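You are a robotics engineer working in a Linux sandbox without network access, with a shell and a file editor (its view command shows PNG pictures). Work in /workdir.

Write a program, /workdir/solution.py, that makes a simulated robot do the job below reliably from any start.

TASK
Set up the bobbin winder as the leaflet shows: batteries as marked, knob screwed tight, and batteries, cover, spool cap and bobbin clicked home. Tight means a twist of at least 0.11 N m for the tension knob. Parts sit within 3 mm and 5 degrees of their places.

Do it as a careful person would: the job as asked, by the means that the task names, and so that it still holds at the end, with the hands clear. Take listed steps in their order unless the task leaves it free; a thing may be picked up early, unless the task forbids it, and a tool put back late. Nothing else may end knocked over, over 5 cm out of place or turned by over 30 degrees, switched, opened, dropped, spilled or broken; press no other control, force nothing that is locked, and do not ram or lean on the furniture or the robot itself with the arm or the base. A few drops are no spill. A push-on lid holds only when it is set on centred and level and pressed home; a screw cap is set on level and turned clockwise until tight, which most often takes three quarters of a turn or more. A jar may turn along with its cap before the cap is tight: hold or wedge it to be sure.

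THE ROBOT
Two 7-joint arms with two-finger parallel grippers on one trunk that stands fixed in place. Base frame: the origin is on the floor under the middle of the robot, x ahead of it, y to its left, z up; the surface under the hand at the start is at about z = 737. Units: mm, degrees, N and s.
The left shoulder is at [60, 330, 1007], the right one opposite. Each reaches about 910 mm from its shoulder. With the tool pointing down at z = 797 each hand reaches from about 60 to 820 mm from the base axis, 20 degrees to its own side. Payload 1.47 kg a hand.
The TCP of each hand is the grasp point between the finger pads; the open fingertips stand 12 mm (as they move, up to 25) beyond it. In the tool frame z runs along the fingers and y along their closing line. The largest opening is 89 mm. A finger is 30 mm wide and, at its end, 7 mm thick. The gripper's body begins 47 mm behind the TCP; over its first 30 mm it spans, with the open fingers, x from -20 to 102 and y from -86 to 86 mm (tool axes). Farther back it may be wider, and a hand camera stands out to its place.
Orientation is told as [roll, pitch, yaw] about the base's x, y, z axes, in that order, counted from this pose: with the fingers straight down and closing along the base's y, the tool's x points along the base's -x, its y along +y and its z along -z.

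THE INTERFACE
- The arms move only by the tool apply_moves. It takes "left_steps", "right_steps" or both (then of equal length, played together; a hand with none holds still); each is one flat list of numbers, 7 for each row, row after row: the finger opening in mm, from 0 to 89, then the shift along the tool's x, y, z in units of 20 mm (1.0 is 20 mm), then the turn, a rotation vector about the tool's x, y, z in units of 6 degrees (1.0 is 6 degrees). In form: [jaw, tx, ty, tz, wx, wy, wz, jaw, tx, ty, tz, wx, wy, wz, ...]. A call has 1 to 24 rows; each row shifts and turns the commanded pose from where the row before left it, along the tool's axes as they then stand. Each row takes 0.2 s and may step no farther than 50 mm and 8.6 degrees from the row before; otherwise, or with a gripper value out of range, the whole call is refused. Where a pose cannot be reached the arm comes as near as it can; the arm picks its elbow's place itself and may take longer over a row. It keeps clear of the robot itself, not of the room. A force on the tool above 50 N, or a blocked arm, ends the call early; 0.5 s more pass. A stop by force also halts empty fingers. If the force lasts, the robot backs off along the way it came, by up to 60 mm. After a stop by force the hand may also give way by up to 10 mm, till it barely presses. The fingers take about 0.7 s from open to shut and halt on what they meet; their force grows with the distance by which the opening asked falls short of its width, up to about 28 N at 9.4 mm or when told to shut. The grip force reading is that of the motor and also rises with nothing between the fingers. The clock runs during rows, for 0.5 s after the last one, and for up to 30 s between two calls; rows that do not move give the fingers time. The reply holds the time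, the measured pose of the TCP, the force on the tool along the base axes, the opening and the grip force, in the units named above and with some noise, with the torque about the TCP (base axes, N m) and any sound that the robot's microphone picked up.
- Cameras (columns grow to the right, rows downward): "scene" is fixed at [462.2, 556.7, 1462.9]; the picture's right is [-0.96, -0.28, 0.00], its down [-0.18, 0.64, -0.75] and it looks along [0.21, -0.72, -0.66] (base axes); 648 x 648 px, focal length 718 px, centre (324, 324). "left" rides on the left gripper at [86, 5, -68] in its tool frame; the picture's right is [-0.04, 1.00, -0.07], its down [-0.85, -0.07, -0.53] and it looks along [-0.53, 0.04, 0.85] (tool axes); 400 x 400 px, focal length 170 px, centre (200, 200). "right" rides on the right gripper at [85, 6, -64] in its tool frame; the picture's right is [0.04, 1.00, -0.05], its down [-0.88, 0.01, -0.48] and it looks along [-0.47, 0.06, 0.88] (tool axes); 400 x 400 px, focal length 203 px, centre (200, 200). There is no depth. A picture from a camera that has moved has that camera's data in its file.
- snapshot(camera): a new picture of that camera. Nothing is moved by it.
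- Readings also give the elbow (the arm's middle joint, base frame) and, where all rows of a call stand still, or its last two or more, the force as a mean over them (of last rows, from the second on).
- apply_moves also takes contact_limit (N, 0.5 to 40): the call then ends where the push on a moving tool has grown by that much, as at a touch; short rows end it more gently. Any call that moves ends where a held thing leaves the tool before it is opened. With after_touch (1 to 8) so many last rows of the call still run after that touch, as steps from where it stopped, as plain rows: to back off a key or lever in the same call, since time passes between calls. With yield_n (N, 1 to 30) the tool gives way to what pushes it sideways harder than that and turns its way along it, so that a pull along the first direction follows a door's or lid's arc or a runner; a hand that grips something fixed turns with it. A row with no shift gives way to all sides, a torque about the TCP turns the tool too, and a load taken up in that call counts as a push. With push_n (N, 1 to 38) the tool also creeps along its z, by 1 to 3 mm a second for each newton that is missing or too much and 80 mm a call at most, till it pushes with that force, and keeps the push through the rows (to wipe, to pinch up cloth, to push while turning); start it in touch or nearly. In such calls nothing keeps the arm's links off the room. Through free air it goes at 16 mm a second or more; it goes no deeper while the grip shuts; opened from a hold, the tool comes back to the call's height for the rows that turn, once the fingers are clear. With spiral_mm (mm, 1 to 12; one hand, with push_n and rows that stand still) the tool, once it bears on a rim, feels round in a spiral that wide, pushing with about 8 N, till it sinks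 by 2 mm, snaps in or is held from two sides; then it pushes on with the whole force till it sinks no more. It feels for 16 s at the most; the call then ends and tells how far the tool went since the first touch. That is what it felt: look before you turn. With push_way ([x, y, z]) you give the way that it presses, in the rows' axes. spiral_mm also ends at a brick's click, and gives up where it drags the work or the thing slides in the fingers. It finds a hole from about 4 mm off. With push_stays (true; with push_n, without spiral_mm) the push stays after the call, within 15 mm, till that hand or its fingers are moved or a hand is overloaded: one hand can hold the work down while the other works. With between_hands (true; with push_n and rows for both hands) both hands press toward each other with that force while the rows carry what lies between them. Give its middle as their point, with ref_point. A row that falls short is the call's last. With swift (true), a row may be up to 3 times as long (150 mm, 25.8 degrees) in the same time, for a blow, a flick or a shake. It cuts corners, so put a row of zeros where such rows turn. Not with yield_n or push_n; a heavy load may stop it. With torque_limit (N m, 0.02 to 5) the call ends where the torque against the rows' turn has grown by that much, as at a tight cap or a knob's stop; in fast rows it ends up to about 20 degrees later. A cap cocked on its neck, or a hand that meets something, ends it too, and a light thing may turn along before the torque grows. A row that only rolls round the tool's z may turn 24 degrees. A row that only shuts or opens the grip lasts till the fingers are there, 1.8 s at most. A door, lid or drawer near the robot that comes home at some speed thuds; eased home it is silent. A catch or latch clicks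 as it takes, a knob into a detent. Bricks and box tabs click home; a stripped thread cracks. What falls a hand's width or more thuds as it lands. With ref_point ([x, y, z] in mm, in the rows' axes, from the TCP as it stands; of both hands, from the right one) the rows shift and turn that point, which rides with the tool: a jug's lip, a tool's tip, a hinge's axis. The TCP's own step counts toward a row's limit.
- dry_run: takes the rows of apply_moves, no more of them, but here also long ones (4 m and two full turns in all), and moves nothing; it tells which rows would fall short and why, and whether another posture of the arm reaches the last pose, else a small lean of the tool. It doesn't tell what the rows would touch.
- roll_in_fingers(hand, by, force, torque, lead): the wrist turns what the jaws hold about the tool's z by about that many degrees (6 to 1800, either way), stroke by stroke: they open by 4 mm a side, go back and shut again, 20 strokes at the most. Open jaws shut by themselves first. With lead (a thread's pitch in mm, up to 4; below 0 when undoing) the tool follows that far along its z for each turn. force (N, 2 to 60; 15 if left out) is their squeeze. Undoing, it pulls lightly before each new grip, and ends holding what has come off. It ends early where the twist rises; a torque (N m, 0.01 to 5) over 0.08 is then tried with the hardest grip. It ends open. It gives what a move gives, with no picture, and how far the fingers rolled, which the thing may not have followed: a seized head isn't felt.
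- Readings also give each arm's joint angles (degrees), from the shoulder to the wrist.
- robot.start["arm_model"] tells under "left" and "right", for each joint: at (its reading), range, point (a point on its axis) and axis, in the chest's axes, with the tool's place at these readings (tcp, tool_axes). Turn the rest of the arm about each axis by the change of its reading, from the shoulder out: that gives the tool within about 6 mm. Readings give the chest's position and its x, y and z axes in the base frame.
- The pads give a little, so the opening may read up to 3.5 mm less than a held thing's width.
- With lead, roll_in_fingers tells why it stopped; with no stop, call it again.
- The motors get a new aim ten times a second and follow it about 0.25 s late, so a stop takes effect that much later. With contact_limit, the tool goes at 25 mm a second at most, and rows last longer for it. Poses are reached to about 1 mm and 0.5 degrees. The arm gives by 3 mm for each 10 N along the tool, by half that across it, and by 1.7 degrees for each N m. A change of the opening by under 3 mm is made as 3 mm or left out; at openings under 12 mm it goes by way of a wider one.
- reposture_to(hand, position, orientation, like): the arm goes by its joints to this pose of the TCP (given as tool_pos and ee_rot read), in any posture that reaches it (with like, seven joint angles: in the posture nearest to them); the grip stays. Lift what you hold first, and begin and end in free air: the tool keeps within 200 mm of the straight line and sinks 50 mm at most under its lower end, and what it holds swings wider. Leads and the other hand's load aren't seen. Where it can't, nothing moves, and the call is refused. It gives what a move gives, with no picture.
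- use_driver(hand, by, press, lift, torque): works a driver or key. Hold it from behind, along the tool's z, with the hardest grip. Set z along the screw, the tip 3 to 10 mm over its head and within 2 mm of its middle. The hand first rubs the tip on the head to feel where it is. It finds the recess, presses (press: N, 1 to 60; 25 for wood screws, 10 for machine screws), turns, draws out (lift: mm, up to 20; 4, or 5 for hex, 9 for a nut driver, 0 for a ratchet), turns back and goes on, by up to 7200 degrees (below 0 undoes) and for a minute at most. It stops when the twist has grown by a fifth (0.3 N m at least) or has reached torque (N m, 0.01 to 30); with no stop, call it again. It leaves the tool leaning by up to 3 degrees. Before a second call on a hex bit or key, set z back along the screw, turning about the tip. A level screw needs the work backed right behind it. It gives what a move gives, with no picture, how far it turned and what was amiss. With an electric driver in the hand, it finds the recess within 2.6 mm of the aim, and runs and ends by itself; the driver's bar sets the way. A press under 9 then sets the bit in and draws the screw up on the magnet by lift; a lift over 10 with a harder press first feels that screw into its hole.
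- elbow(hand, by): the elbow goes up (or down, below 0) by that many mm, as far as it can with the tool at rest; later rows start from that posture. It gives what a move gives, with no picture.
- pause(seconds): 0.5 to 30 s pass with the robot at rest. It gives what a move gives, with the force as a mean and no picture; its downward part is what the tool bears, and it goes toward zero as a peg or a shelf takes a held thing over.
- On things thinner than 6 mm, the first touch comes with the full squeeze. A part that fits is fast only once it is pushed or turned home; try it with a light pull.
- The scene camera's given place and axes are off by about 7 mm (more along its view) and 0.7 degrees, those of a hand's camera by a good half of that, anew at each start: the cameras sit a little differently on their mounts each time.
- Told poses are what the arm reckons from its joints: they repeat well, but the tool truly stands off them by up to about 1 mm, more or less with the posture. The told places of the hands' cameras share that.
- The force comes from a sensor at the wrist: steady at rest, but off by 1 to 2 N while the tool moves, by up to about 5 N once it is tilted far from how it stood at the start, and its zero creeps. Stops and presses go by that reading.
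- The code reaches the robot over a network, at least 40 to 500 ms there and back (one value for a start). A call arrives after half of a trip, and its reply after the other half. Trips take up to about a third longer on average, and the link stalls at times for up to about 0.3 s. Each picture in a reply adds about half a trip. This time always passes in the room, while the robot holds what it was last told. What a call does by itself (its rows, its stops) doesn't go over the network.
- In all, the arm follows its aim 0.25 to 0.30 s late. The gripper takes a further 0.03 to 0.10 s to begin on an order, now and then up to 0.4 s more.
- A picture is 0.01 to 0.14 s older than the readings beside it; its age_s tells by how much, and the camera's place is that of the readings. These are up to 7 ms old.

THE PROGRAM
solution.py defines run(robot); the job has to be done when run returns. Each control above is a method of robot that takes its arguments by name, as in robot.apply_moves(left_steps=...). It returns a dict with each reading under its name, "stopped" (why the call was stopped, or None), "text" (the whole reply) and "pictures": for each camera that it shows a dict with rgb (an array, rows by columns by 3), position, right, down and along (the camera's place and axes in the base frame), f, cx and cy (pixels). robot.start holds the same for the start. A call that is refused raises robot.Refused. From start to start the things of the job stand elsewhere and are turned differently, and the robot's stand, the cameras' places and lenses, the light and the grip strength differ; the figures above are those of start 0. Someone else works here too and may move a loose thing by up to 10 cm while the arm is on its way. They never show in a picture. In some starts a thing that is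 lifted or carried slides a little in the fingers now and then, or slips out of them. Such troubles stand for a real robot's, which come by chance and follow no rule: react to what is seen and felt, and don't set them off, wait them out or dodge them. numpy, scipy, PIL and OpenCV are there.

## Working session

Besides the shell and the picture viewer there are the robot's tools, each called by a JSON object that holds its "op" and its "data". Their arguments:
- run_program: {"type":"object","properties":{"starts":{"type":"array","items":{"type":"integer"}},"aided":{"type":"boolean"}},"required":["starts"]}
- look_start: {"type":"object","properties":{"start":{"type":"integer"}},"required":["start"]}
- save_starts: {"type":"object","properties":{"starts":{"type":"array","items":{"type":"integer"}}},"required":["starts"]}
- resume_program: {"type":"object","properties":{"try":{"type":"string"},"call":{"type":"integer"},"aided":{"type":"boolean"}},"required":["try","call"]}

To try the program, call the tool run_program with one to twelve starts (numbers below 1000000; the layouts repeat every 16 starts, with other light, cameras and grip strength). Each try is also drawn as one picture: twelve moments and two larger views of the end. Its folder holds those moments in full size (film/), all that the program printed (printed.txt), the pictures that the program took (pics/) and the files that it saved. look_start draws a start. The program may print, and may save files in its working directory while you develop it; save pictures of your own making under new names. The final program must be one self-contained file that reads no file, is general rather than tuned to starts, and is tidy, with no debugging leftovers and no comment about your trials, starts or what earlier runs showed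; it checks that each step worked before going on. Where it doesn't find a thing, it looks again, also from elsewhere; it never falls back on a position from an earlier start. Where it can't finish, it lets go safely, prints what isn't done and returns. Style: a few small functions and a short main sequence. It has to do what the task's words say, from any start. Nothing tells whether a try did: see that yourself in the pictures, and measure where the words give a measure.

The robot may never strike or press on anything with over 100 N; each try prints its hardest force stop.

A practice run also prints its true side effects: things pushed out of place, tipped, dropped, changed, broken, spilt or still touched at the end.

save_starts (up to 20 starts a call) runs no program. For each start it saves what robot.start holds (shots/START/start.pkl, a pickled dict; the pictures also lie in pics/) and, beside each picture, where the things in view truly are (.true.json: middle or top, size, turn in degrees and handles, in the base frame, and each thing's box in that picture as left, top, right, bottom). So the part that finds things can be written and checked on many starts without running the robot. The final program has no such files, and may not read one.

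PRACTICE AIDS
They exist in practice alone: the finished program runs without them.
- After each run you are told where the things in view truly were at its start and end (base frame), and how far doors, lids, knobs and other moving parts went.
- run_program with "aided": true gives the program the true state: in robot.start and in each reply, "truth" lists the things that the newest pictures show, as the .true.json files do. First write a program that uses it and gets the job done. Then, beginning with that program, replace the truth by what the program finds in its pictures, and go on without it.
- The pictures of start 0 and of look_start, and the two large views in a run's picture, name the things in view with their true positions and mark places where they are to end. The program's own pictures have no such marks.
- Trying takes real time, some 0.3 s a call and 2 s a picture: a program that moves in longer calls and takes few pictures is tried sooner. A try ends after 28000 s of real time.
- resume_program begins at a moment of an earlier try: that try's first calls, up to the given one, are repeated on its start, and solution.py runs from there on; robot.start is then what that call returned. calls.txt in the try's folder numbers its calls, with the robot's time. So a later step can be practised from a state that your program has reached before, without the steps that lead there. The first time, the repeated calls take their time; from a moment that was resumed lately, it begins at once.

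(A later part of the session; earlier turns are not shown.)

View /workdir/pics/v.png

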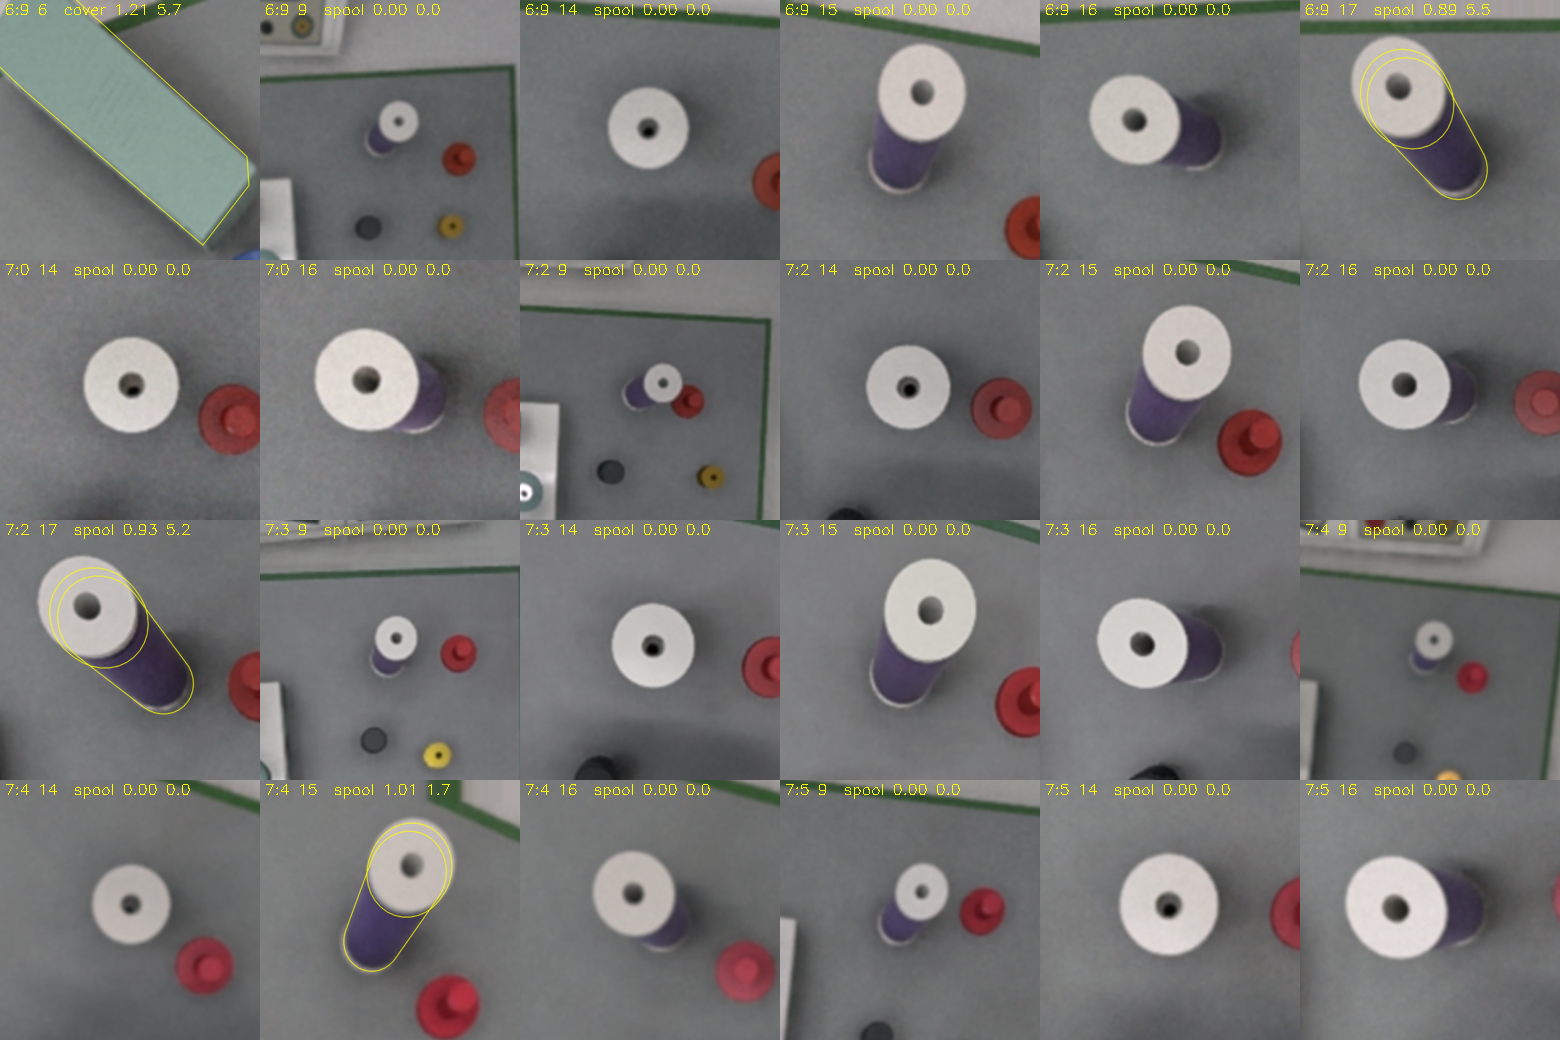

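```bash
cd /workdir && ls && ls dev dev/src && cat dev/src/a_head.py dev/src/b_model.py
```

```text
dev
pics
runs
shots
solution.py
start0
dev:
CAL.pkl
base0.py
cal3:0.npy
cal3:14.npy
cal4:9.npy
collect.py
det.py
exp1.py
geo.py
kin.py
mont.py
off.py
rr.py
shp.py
src
t.py
vis0.py

dev/src:
a_head.py
b_model.py
c_hand.py
d_view.py
dbg.py
"""Sets up the bobbin winder: batteries, cover, tension knob, spool, spool cap and bobbin.

Poses are 4 x 4 matrices in the base frame; lengths are in mm and angles in degrees.
"""
from dataclasses import dataclass
from itertools import product

import cv2
import numpy as np
from numpy.linalg import inv, norm
from scipy import ndimage
from scipy.spatial.transform import Rotation


class Failed(Exception):
    """A step did not work."""


# ---------------------------------------------------------------- poses

def shift(x=0.0, y=0.0, z=0.0):
    pose = np.eye(4)
    pose[:3, 3] = x, y, z
    return pose


def turn(x=0.0, y=0.0, z=0.0):
    pose = np.eye(4)
    pose[:3, :3] = cv2.Rodrigues(np.radians([x, y, z]))[0]
    return pose


def sized(scale):
    return np.diag([scale, scale, scale, 1])


def turn_of(pose):
    return Rotation.from_matrix(pose[:3, :3]).as_rotvec(degrees=True)


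def place_of(pose):
    return pose[:3, 3]


def heading(vector):
    return np.degrees(np.arctan2(vector[1], vector[0]))


def wrapped(angle):
    return (angle + 180) % 360 - 180


def moved(pose, points):
    return np.asarray(points) @ pose[:3, :3].T + pose[:3, 3]


DOWN = turn(x=180)        # fingers down, camera on the far side
TOLD_ZERO = turn(y=180)   # the pose that the robot counts its angles from


# ---------------------------------------------------------------- the kit's shapes, at scale 1

def cylinder(radius, low, high, x=0.0, y=0.0):
    a = np.linspace(0, 2 * np.pi, 32, endpoint=False)
    return np.vstack([np.c_[x + radius * np.cos(a), y + radius * np.sin(a), np.full(32, z)] for z in (low, high)])


def block(depth, width, low, high, x=0.0, y=0.0):
    us, vs = (np.linspace(-side / 2, side / 2, int(side / 10) + 2) for side in (depth, width))
    rim = list(product(us, vs[[0, -1]])) + list(product(us[[0, -1]], vs[1:-1]))
    return np.array([(x + u, y + v, z) for u, v in rim for z in (low, high)])


def lying(points):
    return moved(turn(y=90), points)


def scaled(shape, scale):
    return [(points * scale, tone) for points, tone in shape]


# The winder's frame: origin under its middle, x toward the battery bays, y toward the spool pin.
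PIN, POST, SPINDLE = (-31.25, 68.75), (-33.2, 2.9), (-29.3, -62.85)
HOLDER, BAYS = (31.6, 0.0), ((31.6, -27.0), (31.6, 27.0))
PLATE_TOP, LABEL_TOP = 23.6, 27.7
WINDER = [(np.vstack([block(120.7, 195.2, 12.3, 22.1), block(117.5, 192.6, 12.3, PLATE_TOP)]), "white"),
          (cylinder(17.7, PLATE_TOP, 25.4, *PIN), "red"),
          (cylinder(19.85, PLATE_TOP, 34.4, *SPINDLE), "teal")]


@dataclass(eq=False)
class Part:
    """A kind of loose part. Its frame has z up as it is fitted, and x along it if it is long."""
    name: str
    shape: list      # convex pieces with their colours
    width: float     # between the fingers
    hold: float      # how far down the fingertips reach
    foot: float
    top: float
    seat: float      # the height of its origin on the winder
    entry: float     # how far above its seat it is clear of what takes it


BATTERY = Part("battery", [(lying(cylinder(12.4, -24.2, 8.5)), "blue"), (lying(cylinder(12.4, 8.5, 22.9)), "white")],
               width=25.2, hold=-5.0, foot=-12.6, top=12.6, seat=40.2, entry=19.0)
COVER = Part("cover", [(block(118.3, 39.4, 0, 33.2), "teal")],
             width=40.0, hold=14.0, foot=0.0, top=34.0, seat=23.6, entry=30.0)
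KNOB = Part("tension knob", [(np.vstack([cylinder(12.75, 0, 15.5), cylinder(11.5, 0, 17.0)]), "black")],
            width=25.4, hold=3.0, foot=0.0, top=17.7, seat=34.0, entry=12.0)
SPOOL = Part("spool", [(cylinder(16.5, 4.5, 51.5), "purple"), (cylinder(17.6, 52.0, 53.8), "white")],
             width=34.5, hold=28.0, foot=0.0, top=54.0, seat=25.4, entry=66.0)
CAP = Part("spool cap", [(cylinder(18.1, 0, 2.5), "red"), (cylinder(7.45, 0, 16.8), "red")],
           width=15.0, hold=6.0, foot=0.0, top=16.8, seat=79.4, entry=12.0)
BOBBIN = Part("bobbin", [(cylinder(12.4, 0, 10.4), "gold")],
              width=24.6, hold=2.5, foot=0.0, top=10.8, seat=37.8, entry=14.0)
```

```bash
cd /workdir && cat dev/src/c_hand.py dev/src/dbg.py
```

```text
# ---------------------------------------------------------------- hands

TABLE_LEVEL = 745.0    # a first guess only; it is measured before anything is touched
CLEAR_HEIGHT = 125.0   # above the board


def tip_length(jaw):
    """How far the fingertips stand beyond the TCP at this opening."""
    return np.sqrt(55 ** 2 - ((jaw - 19) / 2) ** 2) - 30


def gripper_boxes(jaw):
    """Boxes in the tool's frame that enclose the hand, each as its lowest and its highest corner."""
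    pad, tip = jaw / 2, tip_length(jaw)
    finger = [((-15, pad, tip - 12), (15, pad + 7, tip)), ((-15, pad, -50), (15, pad + 14, tip - 12))]
    finger += [((-8, pad, -75), (8, min(pad + out, 86), tip - back)) for out, back in ((26, 43), (39, 52), (52, 61))]
    other = [((low[0], -high[1], low[2]), (high[0], -low[1], high[2])) for low, high in finger]
    palm = [((-22, -54, -80), (22, 54, -47))]
    wrist = [((-38, -54, -260), (38, 54, -80)), ((-58, -18, -125), (0, 18, -80))]
    camera = [((30, -10, -125), (80, 10, -80)), ((66, -25, -105), (112, 25, -52))]
    return np.array(finger + other + palm + wrist + camera)


def corners(boxes):
    return np.array([list(product(*zip(low, high))) for low, high in boxes])


def tool_pose(place, tilt, yaw):
    return shift(*place) @ turn(*tilt) @ turn(z=yaw) @ DOWN


class Hand:
    """One arm with its gripper and its camera."""

    def __init__(self, robot, name):
        self.robot, self.name = robot, name
        self.shoulder = np.add(robot.start["chest position"], robot.start["arm_model"][name]["point"][0])
        self.mount = np.zeros(6)   # how far the camera sits off its told place
        self.level = TABLE_LEVEL   # the board's height, as this arm reckons it
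        self.heard = ""
        self.read(robot.start)
        self.jaw, self.idle_force = self.opening, self.force

    def read(self, reply, aim=None):
        """Takes over a reply's readings; aim is the commanded pose, where it is known."""
        self.pose = shift(*reply[self.name + "_tool_pos"])
        self.pose[:3, :3] = Rotation.from_euler("xyz", reply[self.name + "_ee_rot"], degrees=True).as_matrix()
        self.aim = self.pose = self.pose @ TOLD_ZERO
        if aim is not None and self.is_at(aim):
            off = inv(self.pose) @ aim
            self.aim = self.pose @ shift(*0.6 * place_of(off)) @ turn(*0.6 * turn_of(off))
        self.opening = reply[self.name + "_opening"]
        self.force, self.moment = np.array(reply[self.name + "_wrist_force"]), np.array(reply[self.name + "_moment"])
        self.heard += str(reply.get("heard", ""))
        return reply

    def is_at(self, pose):
        off = inv(self.pose) @ pose
        return norm(place_of(off)) < 1.7 and norm(turn_of(off)) < 1.0

    def play(self, rows, aim=None, **options):
        steps = [float(value) for row in rows for value in (self.jaw, *row)]
        reply = self.robot.apply_moves(**{self.name + "_steps": steps}, **options)
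        return self.read(reply, aim)["stopped"]

    def coordinates(self, pose):
        """Place, tilt and yaw of a pose; the yaw is counted so that the wrist never passes its end stop."""
        axis = np.array([pose[1, 2], -pose[0, 2]])
        tilt = axis * heading((-pose[2, 2], norm(axis))) / max(norm(axis), 1e-9)
        outward = heading(place_of(pose) - self.shoulder)
        return np.r_[place_of(pose), tilt, outward + wrapped(heading((turn(*-tilt) @ pose)[:, 0]) - outward)]

    def line(self, start, end, step=30.0):
        """The poses on the straight way from start to end, one for each row."""
        start, end = self.coordinates(start), self.coordinates(end)
        change = end - start
        count = int(max(norm(change[:3]) / step, (norm(change[3:5]) + abs(change[5])) / 8)) + 1
        return [tool_pose(c[:3], c[3:5], c[5]) for c in np.linspace(start, end, count + 1)[1:]]

    def move(self, stations, step=30.0, **options):
        """Goes through the stations; tells why it stopped, if it did."""
        poses = [self.aim]
        for station in [*stations, stations[-1]]:
            poses += self.line(poses[-1], station, step)
        steps = [inv(a) @ b for a, b in zip(poses, poses[1:])]
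        rows = [(*place_of(s) / 20, *turn_of(s) / 6) for s in steps]
        for i in range(0, len(rows), 24):
            stopped = self.play(rows[i:i + 24], poses[min(i + 24, len(rows))], **options)
            if stopped:
                return stopped
        return None

    def go(self, *stations, step=30.0, **options):
        """Goes through free air and makes sure that it arrives."""
        for _ in range(4):
            stopped = self.move(stations, step, **options)
            if stopped:
                raise Failed(stopped)
            if self.is_at(stations[-1]):
                self.idle_force = self.force
                return
            stations = stations[-1:]
        raise Failed(f"the {self.name} hand falls short of its pose")

    def touch(self, goal, force=3.0):
        """Goes slowly toward the goal; tells whether it met something on the way."""
        return bool(self.move([goal], step=3.0, contact_limit=force))

    def bear_down(self, force, lowest, click=False):
        """Presses straight down, giving way sideways, till the tool sinks no more or something clicks."""
        for _ in range(60):
            height, felt = self.pose[2, 3], self.force - self.idle_force
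            self.nudge([*np.clip(0.12 * felt[:2], -1, 1), np.clip(0.3 * (felt[2] - force - 1.5), -2.5, 2.5)])
            borne = self.force[2] - self.idle_force[2] > force - 1 and height - self.pose[2, 3] < 0.3
            if borne or self.pose[2, 3] < lowest or (click and "snap" in self.heard):
                return

    def ease_off(self):
        """Takes the load off the tool."""
        for _ in range(8):
            felt = self.force - self.idle_force
            if norm(felt) < 2.5:
                return
            self.nudge(np.clip(felt * (0.1, 0.1, 0.25), -6, 6))

    def nudge(self, way):
        self.play([(*np.dot(way, self.pose[:3, :3]) / 20, 0, 0, 0), np.zeros(6), np.zeros(6)])

    def grip(self, jaw):
        self.jaw = jaw
        self.play([np.zeros(6)], self.aim)

    def stretch(self, pose):
        """How far the wrist is from the shoulder at this pose; the arm is straight at 649."""
        x, y, z = moved(inv(pose), self.shoulder)
        return np.hypot(np.hypot(x, y) - 76, z + 247)

    def wrist_turn(self, pose):
        """About how far the last joint is from the middle of its range at this pose."""
        return abs(self.coordinates(pose)[5] - heading(moved(pose, (0, 0, -247)) - self.shoulder))

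    def within_reach(self, pose):
        """The pose, drawn toward the shoulder as far as needed."""
        while self.stretch(pose) > 640:
            back = (self.shoulder - place_of(pose))[:2]
            pose = shift(*2 * back / norm(back)) @ pose
        return pose

    def aloft(self, pose):
        """The pose, raised till the whole hand is above all that stands on the board."""
        lowest = moved(pose, corners(gripper_boxes(19)))[..., 2].min()
        return self.within_reach(shift(z=max(0, self.level + CLEAR_HEIGHT - lowest)) @ pose)

    def travel(self, goal):
        """Goes up, across and down to the goal."""
        self.go(self.aloft(self.aim), self.aloft(goal), goal)

    def home(self):
        return shift(*self.shoulder + (400, 0, -40)) @ turn(y=-10) @ DOWN

    def unfold(self):
        """Goes home by the joints, into the posture that leaves the wrist free to turn both ways."""
        angles = Rotation.from_matrix((self.home() @ TOLD_ZERO)[:3, :3]).as_euler("xyz", degrees=True)
        self.read(self.robot.reposture_to(hand=self.name, position=place_of(self.home()).tolist(),
                                          orientation=angles.tolist(), like=[0, 0, 0, 110, 0, 50, 0]))

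    def look(self):
        return View(self.robot.snapshot(camera=self.name)["pictures"][self.name], self)

    def look_at(self, target, distance, lean=25, spin=0):
        """Takes a picture of the target from above, with the target clear of the fingers."""
        turned = turn(z=heading(target - self.shoulder)) @ turn(y=-lean) @ turn(z=spin) @ DOWN
        self.travel(self.aloft(shift(*target) @ turned @ shift(0.35 * distance - 86, 0, 68 - 0.94 * distance)))
        return self.look()


# ---------------------------------------------------------------- development only
import pickle as _pickle, builtins as _b, time as _time
_LOG = open('log.txt', 'w')
def log(*a):
    _b.print(*[np.round(x, 2).tolist() if isinstance(x, (np.ndarray, float, np.floating)) else x for x in a], file=_LOG, flush=True)
def print(*a):
    _b.print(*a); log('PRINT', *a)
TRUTH = {}
_KNOWN = ('stopped', 'text', 't', 'truth', 'pictures', 'chest position', 'chest axes', 'taken')
class Spy:
    def __init__(s, robot):
        s._r, s.start, s.Refused, s.n, s.shots, s.last = robot, robot.start, robot.Refused, 0, [], robot.start
        s.tag = ''
        s._truth(robot.start)
    def _truth(s, r):
        seen = {}
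        for t in r.get('truth') or []:
            seen.setdefault(t['name'], []).append(t)
        TRUTH.update(seen)
    def __getattr__(s, name):
        def call(**k):
            try:
                r = getattr(s._r, name)(**k)
            except s.Refused as e:
                log('REFUSED', name, str(e)[:300]); raise
            s.n += 1
            s._truth(r)
            if name == 'snapshot':
                c = k['camera']; pic = dict(r['pictures'][c]); pic.update(cam=c, truth=r.get('truth'), call=s.n)
                import inspect
                pic['tag'] = s.tag or '<'.join(f.function for f in inspect.stack(0)[2:4])
                if c != 'scene':
                    pic.update(p=np.array(s.last[c + '_tool_pos']), R=Rotation.from_euler('xyz', s.last[c + '_ee_rot'], degrees=True).as_matrix() @ np.diag([-1., 1, -1]), opening=s.last[c + '_opening'])
                log(f'#{s.n} shot {len(s.shots)} {c} {pic["tag"]}')
                s.shots.append(pic)
            elif name == 'dry_run':
                log(f'#{s.n} dry', r['text'][:200])
            else:
                s.last = r
                h = k.get('hand') or ('left' if 'left_steps' in k else 'right')
                opt = {a: (np.round(b, 2).tolist() if isinstance(b, (list, float)) else b) for a, b in k.items() if 'steps' not in a and a not in ('hand', 'position', 'orientation', 'like', 'push_way')}
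                extra = [l for l in r['text'].split('\n') if not l.startswith(('left_', 'right_', 't:', 'chest', 'left joints', 'right joints'))]
                log(f'#{s.n} t{r["t"]} {h[0]} {name[:5]}{len(k.get(h + "_steps", [])) // 7}', opt or '', r[h + '_tool_pos'], r[h + '_ee_rot'], 'F', r[h + '_wrist_force'], 'M', r[h + '_moment'], 'jaw', r[h + '_opening'], r[h + '_gripper_force'], 'q', [int(q) for q in r[h + '_joint angles']], *extra)
            return r
        return call
_run = run
def run(robot):
    spy = Spy(robot)
    try:
        _run(spy)
    finally:
        log('cpu', _time.process_time())
        _pickle.dump(spy.shots, open('shots.pkl', 'wb'))
```

```bash
cd /workdir && cat dev/src/d_view.py dev/det.py dev/off.py dev/mont.py
```

```text
# ---------------------------------------------------------------- pictures

# For each colour: the mix of channels in which it stands out, its range of hue and its least saturation.
TONES = {"white": ((0.33, 0.34, 0.33), None, None), "black": ((-0.33, -0.34, -0.33), None, None),
         "red": ((1, -1, 0), (-28, 24), 0.38), "gold": ((0.7, 0.3, -1), (27, 65), 0.38),
         "teal": ((-1, 0.6, 0.3), (135, 205), 0.12), "blue": ((-0.6, -0.4, 1), (203, 247), 0.38),
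         "purple": ((0.4, -1, 0.6), (250, 310), 0.25)}


class View:
    """A picture of a hand's camera, evened out to a neutral grey."""

    def __init__(self, picture, hand):
        self.hand, self.tool, self.masks = hand, hand.pose, {}
        self.told = shift(*picture["position"])
        self.told[:3, :3] = np.transpose([picture["right"], picture["down"], picture["along"]])
        self.focal, self.centre = picture["f"], np.array([picture["cx"], picture["cy"]]) - 0.5
        rgb = cv2.GaussianBlur(np.float32(picture["rgb"]), (0, 0), 0.7) + 1
        self.size = rgb.shape[:2]
        self.hidden = self.cover(moved(self.tool, corners(gripper_boxes(hand.opening)[:-4])), grow=4)
        seen = rgb[~self.hidden]
        self.rgb = rgb / np.median(seen / seen.mean(1, keepdims=True), 0) * np.float32(100 / np.median(seen))

    def camera(self, mount=None):
        mount = self.hand.mount if mount is None else mount
        return self.told @ shift(*mount[:3]) @ turn(*mount[3:])

    def project(self, points, mount=None):
        local = moved(inv(self.camera(mount)), points)
        return local[..., :2] / np.maximum(local[..., 2:], 10) * self.focal + self.centre

    def on_level(self, pixels, height):
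        """The points at this height that the pixels show."""
        camera = self.camera()
        rays = np.c_[(pixels - self.centre) / self.focal, np.ones(len(pixels))] @ camera[:3, :3].T
        return place_of(camera) + rays * (height - camera[2, 3]) / np.minimum(rays[:, 2:], -0.05)

    def cover(self, solids, grow=0):
        """The pixels that these convex solids cover."""
        mask = np.zeros(self.size, np.uint8)
        for points in solids:
            cv2.fillConvexPoly(mask, cv2.convexHull(np.int32(16 * self.project(points))), 1, shift=4)
        return cv2.dilate(mask, np.ones((2 * grow + 1,) * 2)) > 0

    def shows(self, pixels):
        return ndimage.map_coordinates(~self.hidden[4:-4, 4:-4], pixels.T[::-1] - 4, order=0)

    def tone(self, name, pixels):
        channel = self.rgb @ np.float32(TONES[name][0])
        return ndimage.map_coordinates(channel, [pixels[..., 1], pixels[..., 0]], order=1, mode="nearest")

    def coloured(self, name):
        """The pixels of this colour."""
        if name not in self.masks:
            self.masks[name] = self.classify(name) & ~self.hidden
        return self.masks[name]

    def classify(self, name):
        hue, saturation, value = cv2.split(cv2.cvtColor(cv2.GaussianBlur(self.rgb, (0, 0), 0.8), cv2.COLOR_RGB2HSV))
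        _, hues, least = TONES[name]
        if hues:
            return ((hue - hues[0]) % 360 < hues[1] - hues[0]) & (saturation > least) & (value > 18)
        if name == "white":
            return (saturation < 0.25) & (value > 1.15 * ndimage.grey_opening(value, 81))
        return (saturation < 0.35) & (value < 0.72 * ndimage.grey_closing(value, 61))

    def patches(self, name, height):
        """Middle, heading, length and width of each patch of this colour, taken to lie at this height."""
        mask = cv2.morphologyEx(np.uint8(self.coloured(name)), cv2.MORPH_OPEN, np.ones((3, 3)))
        for contour in cv2.findContours(mask, cv2.RETR_LIST, cv2.CHAIN_APPROX_SIMPLE)[0]:
            if cv2.contourArea(contour, oriented=True) < -25:
                middle, (a, b), angle = cv2.minAreaRect(np.float32(self.on_level(contour[:, 0], height)[:, :2]))
                yield np.array(middle), angle + 90 * (b > a), max(a, b), min(a, b)

    def edges(self, points, tone, reach, mount=None, behind=()):
        """Seeks the true edge across the outline of a convex solid, up to reach pixels away.

        Gives the outline's samples as blends of the solid's points, their normals, the edge
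        found for each, and how many samples were in sight.
        """
        pixels = self.project(points, mount)
        blend, normals = outline(pixels)
        at = blend @ pixels
        in_sight = self.shows(at)
        if len(behind):
            in_sight &= ndimage.map_coordinates(~self.cover(behind, grow=1), at.T[::-1], order=0)
        blend, normals, at = blend[in_sight], normals[in_sight], at[in_sight]
        if not len(at):
            return blend, normals, at, 0
        offsets = np.arange(-reach, reach + 0.01, 0.1)
        across = at[:, None] + normals[:, None] * offsets[:, None]
        drop = self.tone(tone, across - 0.7 * normals[:, None]) - self.tone(tone, across + 0.7 * normals[:, None])
        drop = ndimage.gaussian_filter1d(drop, 5, mode="nearest")
        peaks = (drop >= ndimage.maximum_filter1d(drop, 5, mode="constant", cval=np.inf)) * drop
        best = np.argmax(peaks * np.exp(-0.4 * (offsets / reach) ** 2), axis=1)
        strength = peaks[np.arange(len(best)), best]
        found = strength > max(2.0, 0.35 * np.percentile(strength, 75))
        return blend[found], normals[found], (at + normals * offsets[best, None])[found], len(at)


def outline(pixels, gap=2.5):
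    """Samples round the convex hull of the pixels, as blends of them, and their outward normals."""
    hull = cv2.convexHull(np.float32(pixels), returnPoints=False)[:, 0]
    sides = pixels[np.roll(hull, -1)] - pixels[hull]
    ends = np.r_[0, np.cumsum(norm(sides, axis=1))]
    along = np.arange(gap / 2, ends[-1], max(gap, ends[-1] / 300))
    side = np.searchsorted(ends, along) - 1
    share = (along - ends[side]) / np.diff(ends)[side]
    blend = np.zeros((len(along), len(pixels)))
    blend[np.arange(len(along)), hull[side]] = 1 - share
    blend[np.arange(len(along)), np.roll(hull, -1)[side]] = share
    return blend, sides[side, ::-1] * (1, -1) / np.diff(ends)[side, None]


def fit(views, shape, place, spread, reaches=(6, 3, 2)):
    """Lays a shape's outlines on the edges in the views.

    place(x) gives the shape's pose and the camera's mount for the unknowns x, which are expected
    within spread of 0. Gives x and the share of the outlines that was matched.
    """
    x, spread = np.zeros(len(spread)), np.array(spread, float)
    for reach in reaches:
        pose, mount = place(x)
        matches = []
        for view, (points, tone) in product(views, shape):
            twins = [moved(pose, other) for other, same in shape if same == tone and other is not points]
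            matches.append((view, points, *view.edges(moved(pose, points), tone, reach, mount, twins)))

        def misses(x):
            pose, mount = place(x)
            return np.concatenate([((blend @ view.project(moved(pose, points), mount) - found) * normals).sum(1)
                                   for view, points, blend, normals, found, _ in matches])

        miss = misses(x)
        slopes = np.transpose([(misses(x + d) - miss) / 1e-4 for d in 1e-4 * np.eye(len(x))])
        for _ in range(6):
            weighted = slopes.T * 0.5 / (1 + (miss / (reach / 4)) ** 2)
            change = -np.linalg.solve(weighted @ slopes + np.diag(spread ** -2), weighted @ miss + x / spread ** 2)
            x, miss = x + change, miss + slopes @ change
    return x, np.sum(np.abs(miss) < 1.2) / max(sum(match[-1] for match in matches), 15)


def slid(pose, x):
    """The pose, shifted on the level by x[0] and x[1] and turned about the upright by x[2]."""
    return shift(*place_of(pose) + (x[0], x[1], 0)) @ turn(z=x[2]) @ shift(*-place_of(pose)) @ pose


def settle(view, shape, guess, spread=(6, 6, 8), reaches=(7, 4, 2)):
    """The pose on the level near the guess at which the shape fits the view, and how well it does."""
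    x, share = fit([view], shape, lambda x: (slid(guess, x), None), spread, reaches)
    return slid(guess, x), share


def likeness(view, shape, pose):
    """How well the colours in the view bear out the shape at this pose, up to 1."""
    solids = [moved(pose, points) for points, _ in shape]
    inside = view.cover(solids) & ~view.hidden
    around = view.cover(solids, grow=6) & ~view.cover(solids, grow=3) & ~view.hidden
    right = np.any([view.cover([solid]) & view.coloured(tone) for solid, (_, tone) in zip(solids, shape)], axis=0)
    return right.sum() / max(inside.sum(), 60) - (around & view.coloured(shape[0][1])).sum() / max(around.sum(), 1)


def spot_winder(view):
    """The winder's rough pose and size, from its red felt and its teal hub; None if it is not in view."""
    level, span = view.hand.level, np.subtract(SPINDLE, PIN)
    felts, hubs = ([middle for middle, _, length, width in view.patches(tone, level + 28) if width > 22 and length < 62]
                   for tone in ("red", "teal"))
    best, best_share = None, 0.6
    for felt, hub in product(felts, hubs):
        scale = norm(hub - felt) / norm(span)
        if 0.82 < scale < 1.2:
            yaw = heading(hub - felt) - heading(span)
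            guess = shift(*felt, level) @ turn(z=yaw) @ sized(scale) @ inv(shift(*PIN))
            x, share = fit([view], WINDER, lambda x: (slid(guess, x) @ sized(1 + x[3]), None), (9, 9, 9, 0.1))
            if share > best_share:
                best, best_share = slid(guess, x) @ sized(1 + x[3]), share
    return best


def measure_winder(views, rough, height_spread):
    """The winder's pose and size and the camera's mount, from views from several sides."""
    def place(x):
        return shift(z=x[3]) @ slid(rough, x) @ sized(1 + x[4]), x[5:]

    x, share = fit(views, WINDER, place, (20, 20, 9, height_spread, 0.1, 3, 3, 6, 0.4, 0.4, 0.4), (12, 8, 4, 2, 2))
    log('measure', place_of(place(x)[0]), heading(place(x)[0][:, 0]), norm(place(x)[0][:, 0]) * 200, x[5:], share)
    if share < 0.75:
        raise Failed("the views of the winder do not agree")
    return place(x)


def spot_parts(view, part, scale):
    """The poses of the parts of this kind that lie on the board in the view, the likeliest first."""
    shape, level, found = scaled(part.shape, scale), view.hand.level - part.foot * scale, []
    for points, tone in shape[:2 if part is SPOOL else 1]:
        middle, (long, wide, high) = points.mean(0), np.ptp(points, axis=0)
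        for at, yaw, length, width in view.patches(tone, level + middle[2]):
            if 0.6 * long < length < 1.3 * long + 1.5 * high and 0.5 * wide < width < 1.3 * wide + high:
                for flip in (0, 180) if part is BATTERY else (0,):
                    pose, share = settle(view, shape, shift(*at, level) @ turn(z=yaw + flip) @ shift(-middle[0]))
                    found.append((likeness(view, shape, pose) + share / 2, pose))
    poses = []
    for score, pose in sorted(found, key=lambda entry: -entry[0]):
        if score > 0.95 and all(norm(place_of(pose - other)) > 20 for other in poses):
            poses.append(pose)
    view.dbg = found
    return poses

from off import *
CAL=pickle.load(open('CAL.pkl','rb'))
st={n:[] for n in NAMES}; fp={n:[] for n in NAMES}; bad=[]; lab=[]
t0=time.time(); nv=0
for (r,n),(w,m) in CAL.items():
    S=load(r); h=FH(n); h.mount=m; h.level=w[2,3]-.6; sc=norm(w[:,0])
    for i,s in enumerate(S):
        if s['cam']!=n or s['tag'] in('hand','calib'): continue
        v=mkview(s,h); nv+=1
        for name,part in NAMES.items():
            spot_parts(v,part,sc); F=v.dbg
            T=[t for t in s['truth'] if t['name']==name]
            for t in T:
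                c=np.array(t['centre']); uv=v.project(c)
                if uv.min()<45 or uv[0]>355 or uv[1]>215: continue
                ok=[(a,norm(place_of(p)[:2]-c[:2]),p) for a,p in F if norm(place_of(p)[:2]-c[:2])<12]
                b=max(ok,key=lambda e:e[0]) if ok else (0,0,None)
                st[name].append(b[:2])
                if b[0]<1.05 or b[1]>3:
                    bad.append(crop(v,draw(v,scaled(part.shape,sc) if ok else [],b[2]),c,70)); lab.append(f'{r} {i} {name[-6:]} {b[0]:.2f} {b[1]:.1f}')
            for a,p in F:
                if a>.8 and all(norm(place_of(p)[:2]-t['centre'][:2])>20 for t in truths(S)[name]+T): fp[name].append((r,i,round(float(a),2),*[int(x) for x in moved(inv(w),place_of(p))[:2]]))
print((time.time()-t0)/nv)
for n in NAMES:
    a=np.array(st[n]); print(n,len(a),np.percentile(a[:,0],[0,5,25,50]),np.percentile(a[:,1],[50,90,100]),len(fp[n]),sorted(fp[n],key=lambda e:-e[2])[:6])
print(len(bad))
if bad: mont(bad[:24],cols=6,size=260,labels=lab)
import sys; sys.path.insert(0,'/workdir/dev')
from mont import *
import os, time
exec(''.join(open(f).read() for f in sorted(glob.glob('/workdir/dev/src/?_*.py'))))
def log(*a): pass
class FH:
    def __init__(s,name): s.name=name; s.mount=np.zeros(6); s.level=745; s.shoulder=np.array([60,330 if name=='left' else -330,1007.])
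    stretch=Hand.stretch
def mkview(s,h):
    h.pose=shift(*s['p']); h.pose[:3,:3]=s['R']; h.opening=s['opening']
    v=View(s,h); v.s=s
    return v
def truths(S):
    T={}
    for s in S:
        d={}
        for t in s.get('truth') or []: d.setdefault(t['name'],[]).append(t)
        for k,v in d.items():
            if len(v)>=len(T.get(k,[])): T[k]=v
    return T
def draw(v,shape,pose,k=3,im=None,col=(255,255,0)):
    if im is None: im=cv2.resize(np.clip(v.rgb*1.25,0,255).astype(np.uint8),None,fx=k,fy=k,interpolation=cv2.INTER_CUBIC)
    for P,t in shape:
        uv=(v.project(moved(pose,P))+.5)*k-.5
        cv2.polylines(im,[cv2.convexHull(np.int32(uv*16))],True,col,1,cv2.LINE_AA,4)
    return im
def crop(v,im,p,r,k=3):
    c=((v.project(p)+.5)*k).astype(int); return cv2.getRectSubPix(im,(2*r*k,2*r*k),(int(c[0]),int(c[1])))
RUNS=['6:9']+[f'7:{i}' for i in (0,2,3,4,5,6,7,8,10,12)]
np.set_printoptions(precision=2,suppress=True,linewidth=200)

NAMES={'battery':BATTERY,'battery cover':COVER,'tension knob':KNOB,'large thread spool':SPOOL,'spool cap':CAP,'large bobbin':BOBBIN}
import sys,pickle,cv2,numpy as np,glob
def rundir(n):
    n=str(n).split(':')
    return glob.glob(f'/workdir/runs/{int(n[0]):03d}_'+(f'start{n[1]}' if len(n)>1 else '*'))[0]
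def load(n):
    return pickle.load(open(rundir(n)+'/shots.pkl','rb'))
def mont(ims, out='/workdir/pics/v.png', cols=2, size=640, labels=None):
    rows=(len(ims)+cols-1)//cols
    h=int(size*ims[0].shape[0]/ims[0].shape[1])
    M=np.zeros((rows*h,cols*size,3),np.uint8)
    for i,im in enumerate(ims):
        im=cv2.resize(np.ascontiguousarray(im),(size,h),interpolation=cv2.INTER_CUBIC)
        if im.ndim==2: im=np.dstack([im]*3)
        if labels: cv2.putText(im,str(labels[i]),(4,14),0,0.5,(255,255,0),1)
        M[(i//cols)*h:(i//cols+1)*h,(i%cols)*size:(i%cols+1)*size]=im
    cv2.imwrite(out,M[...,::-1])
if __name__=='__main__':
    S=load(sys.argv[1]); idx=eval(sys.argv[2]) if len(sys.argv)>2 else range(len(S))
    cols=int(sys.argv[3]) if len(sys.argv)>3 else 2
    size=int(sys.argv[4]) if len(sys.argv)>4 else 640
    crop=eval(sys.argv[5]) if len(sys.argv)>5 else None
    mont([S[i]['rgb'] if crop is None else S[i]['rgb'][crop[1]:crop[3],crop[0]:crop[2]] for i in idx],cols=cols,size=size,labels=[f"{i} {S[i].get('tag','')}" for i in idx])
```

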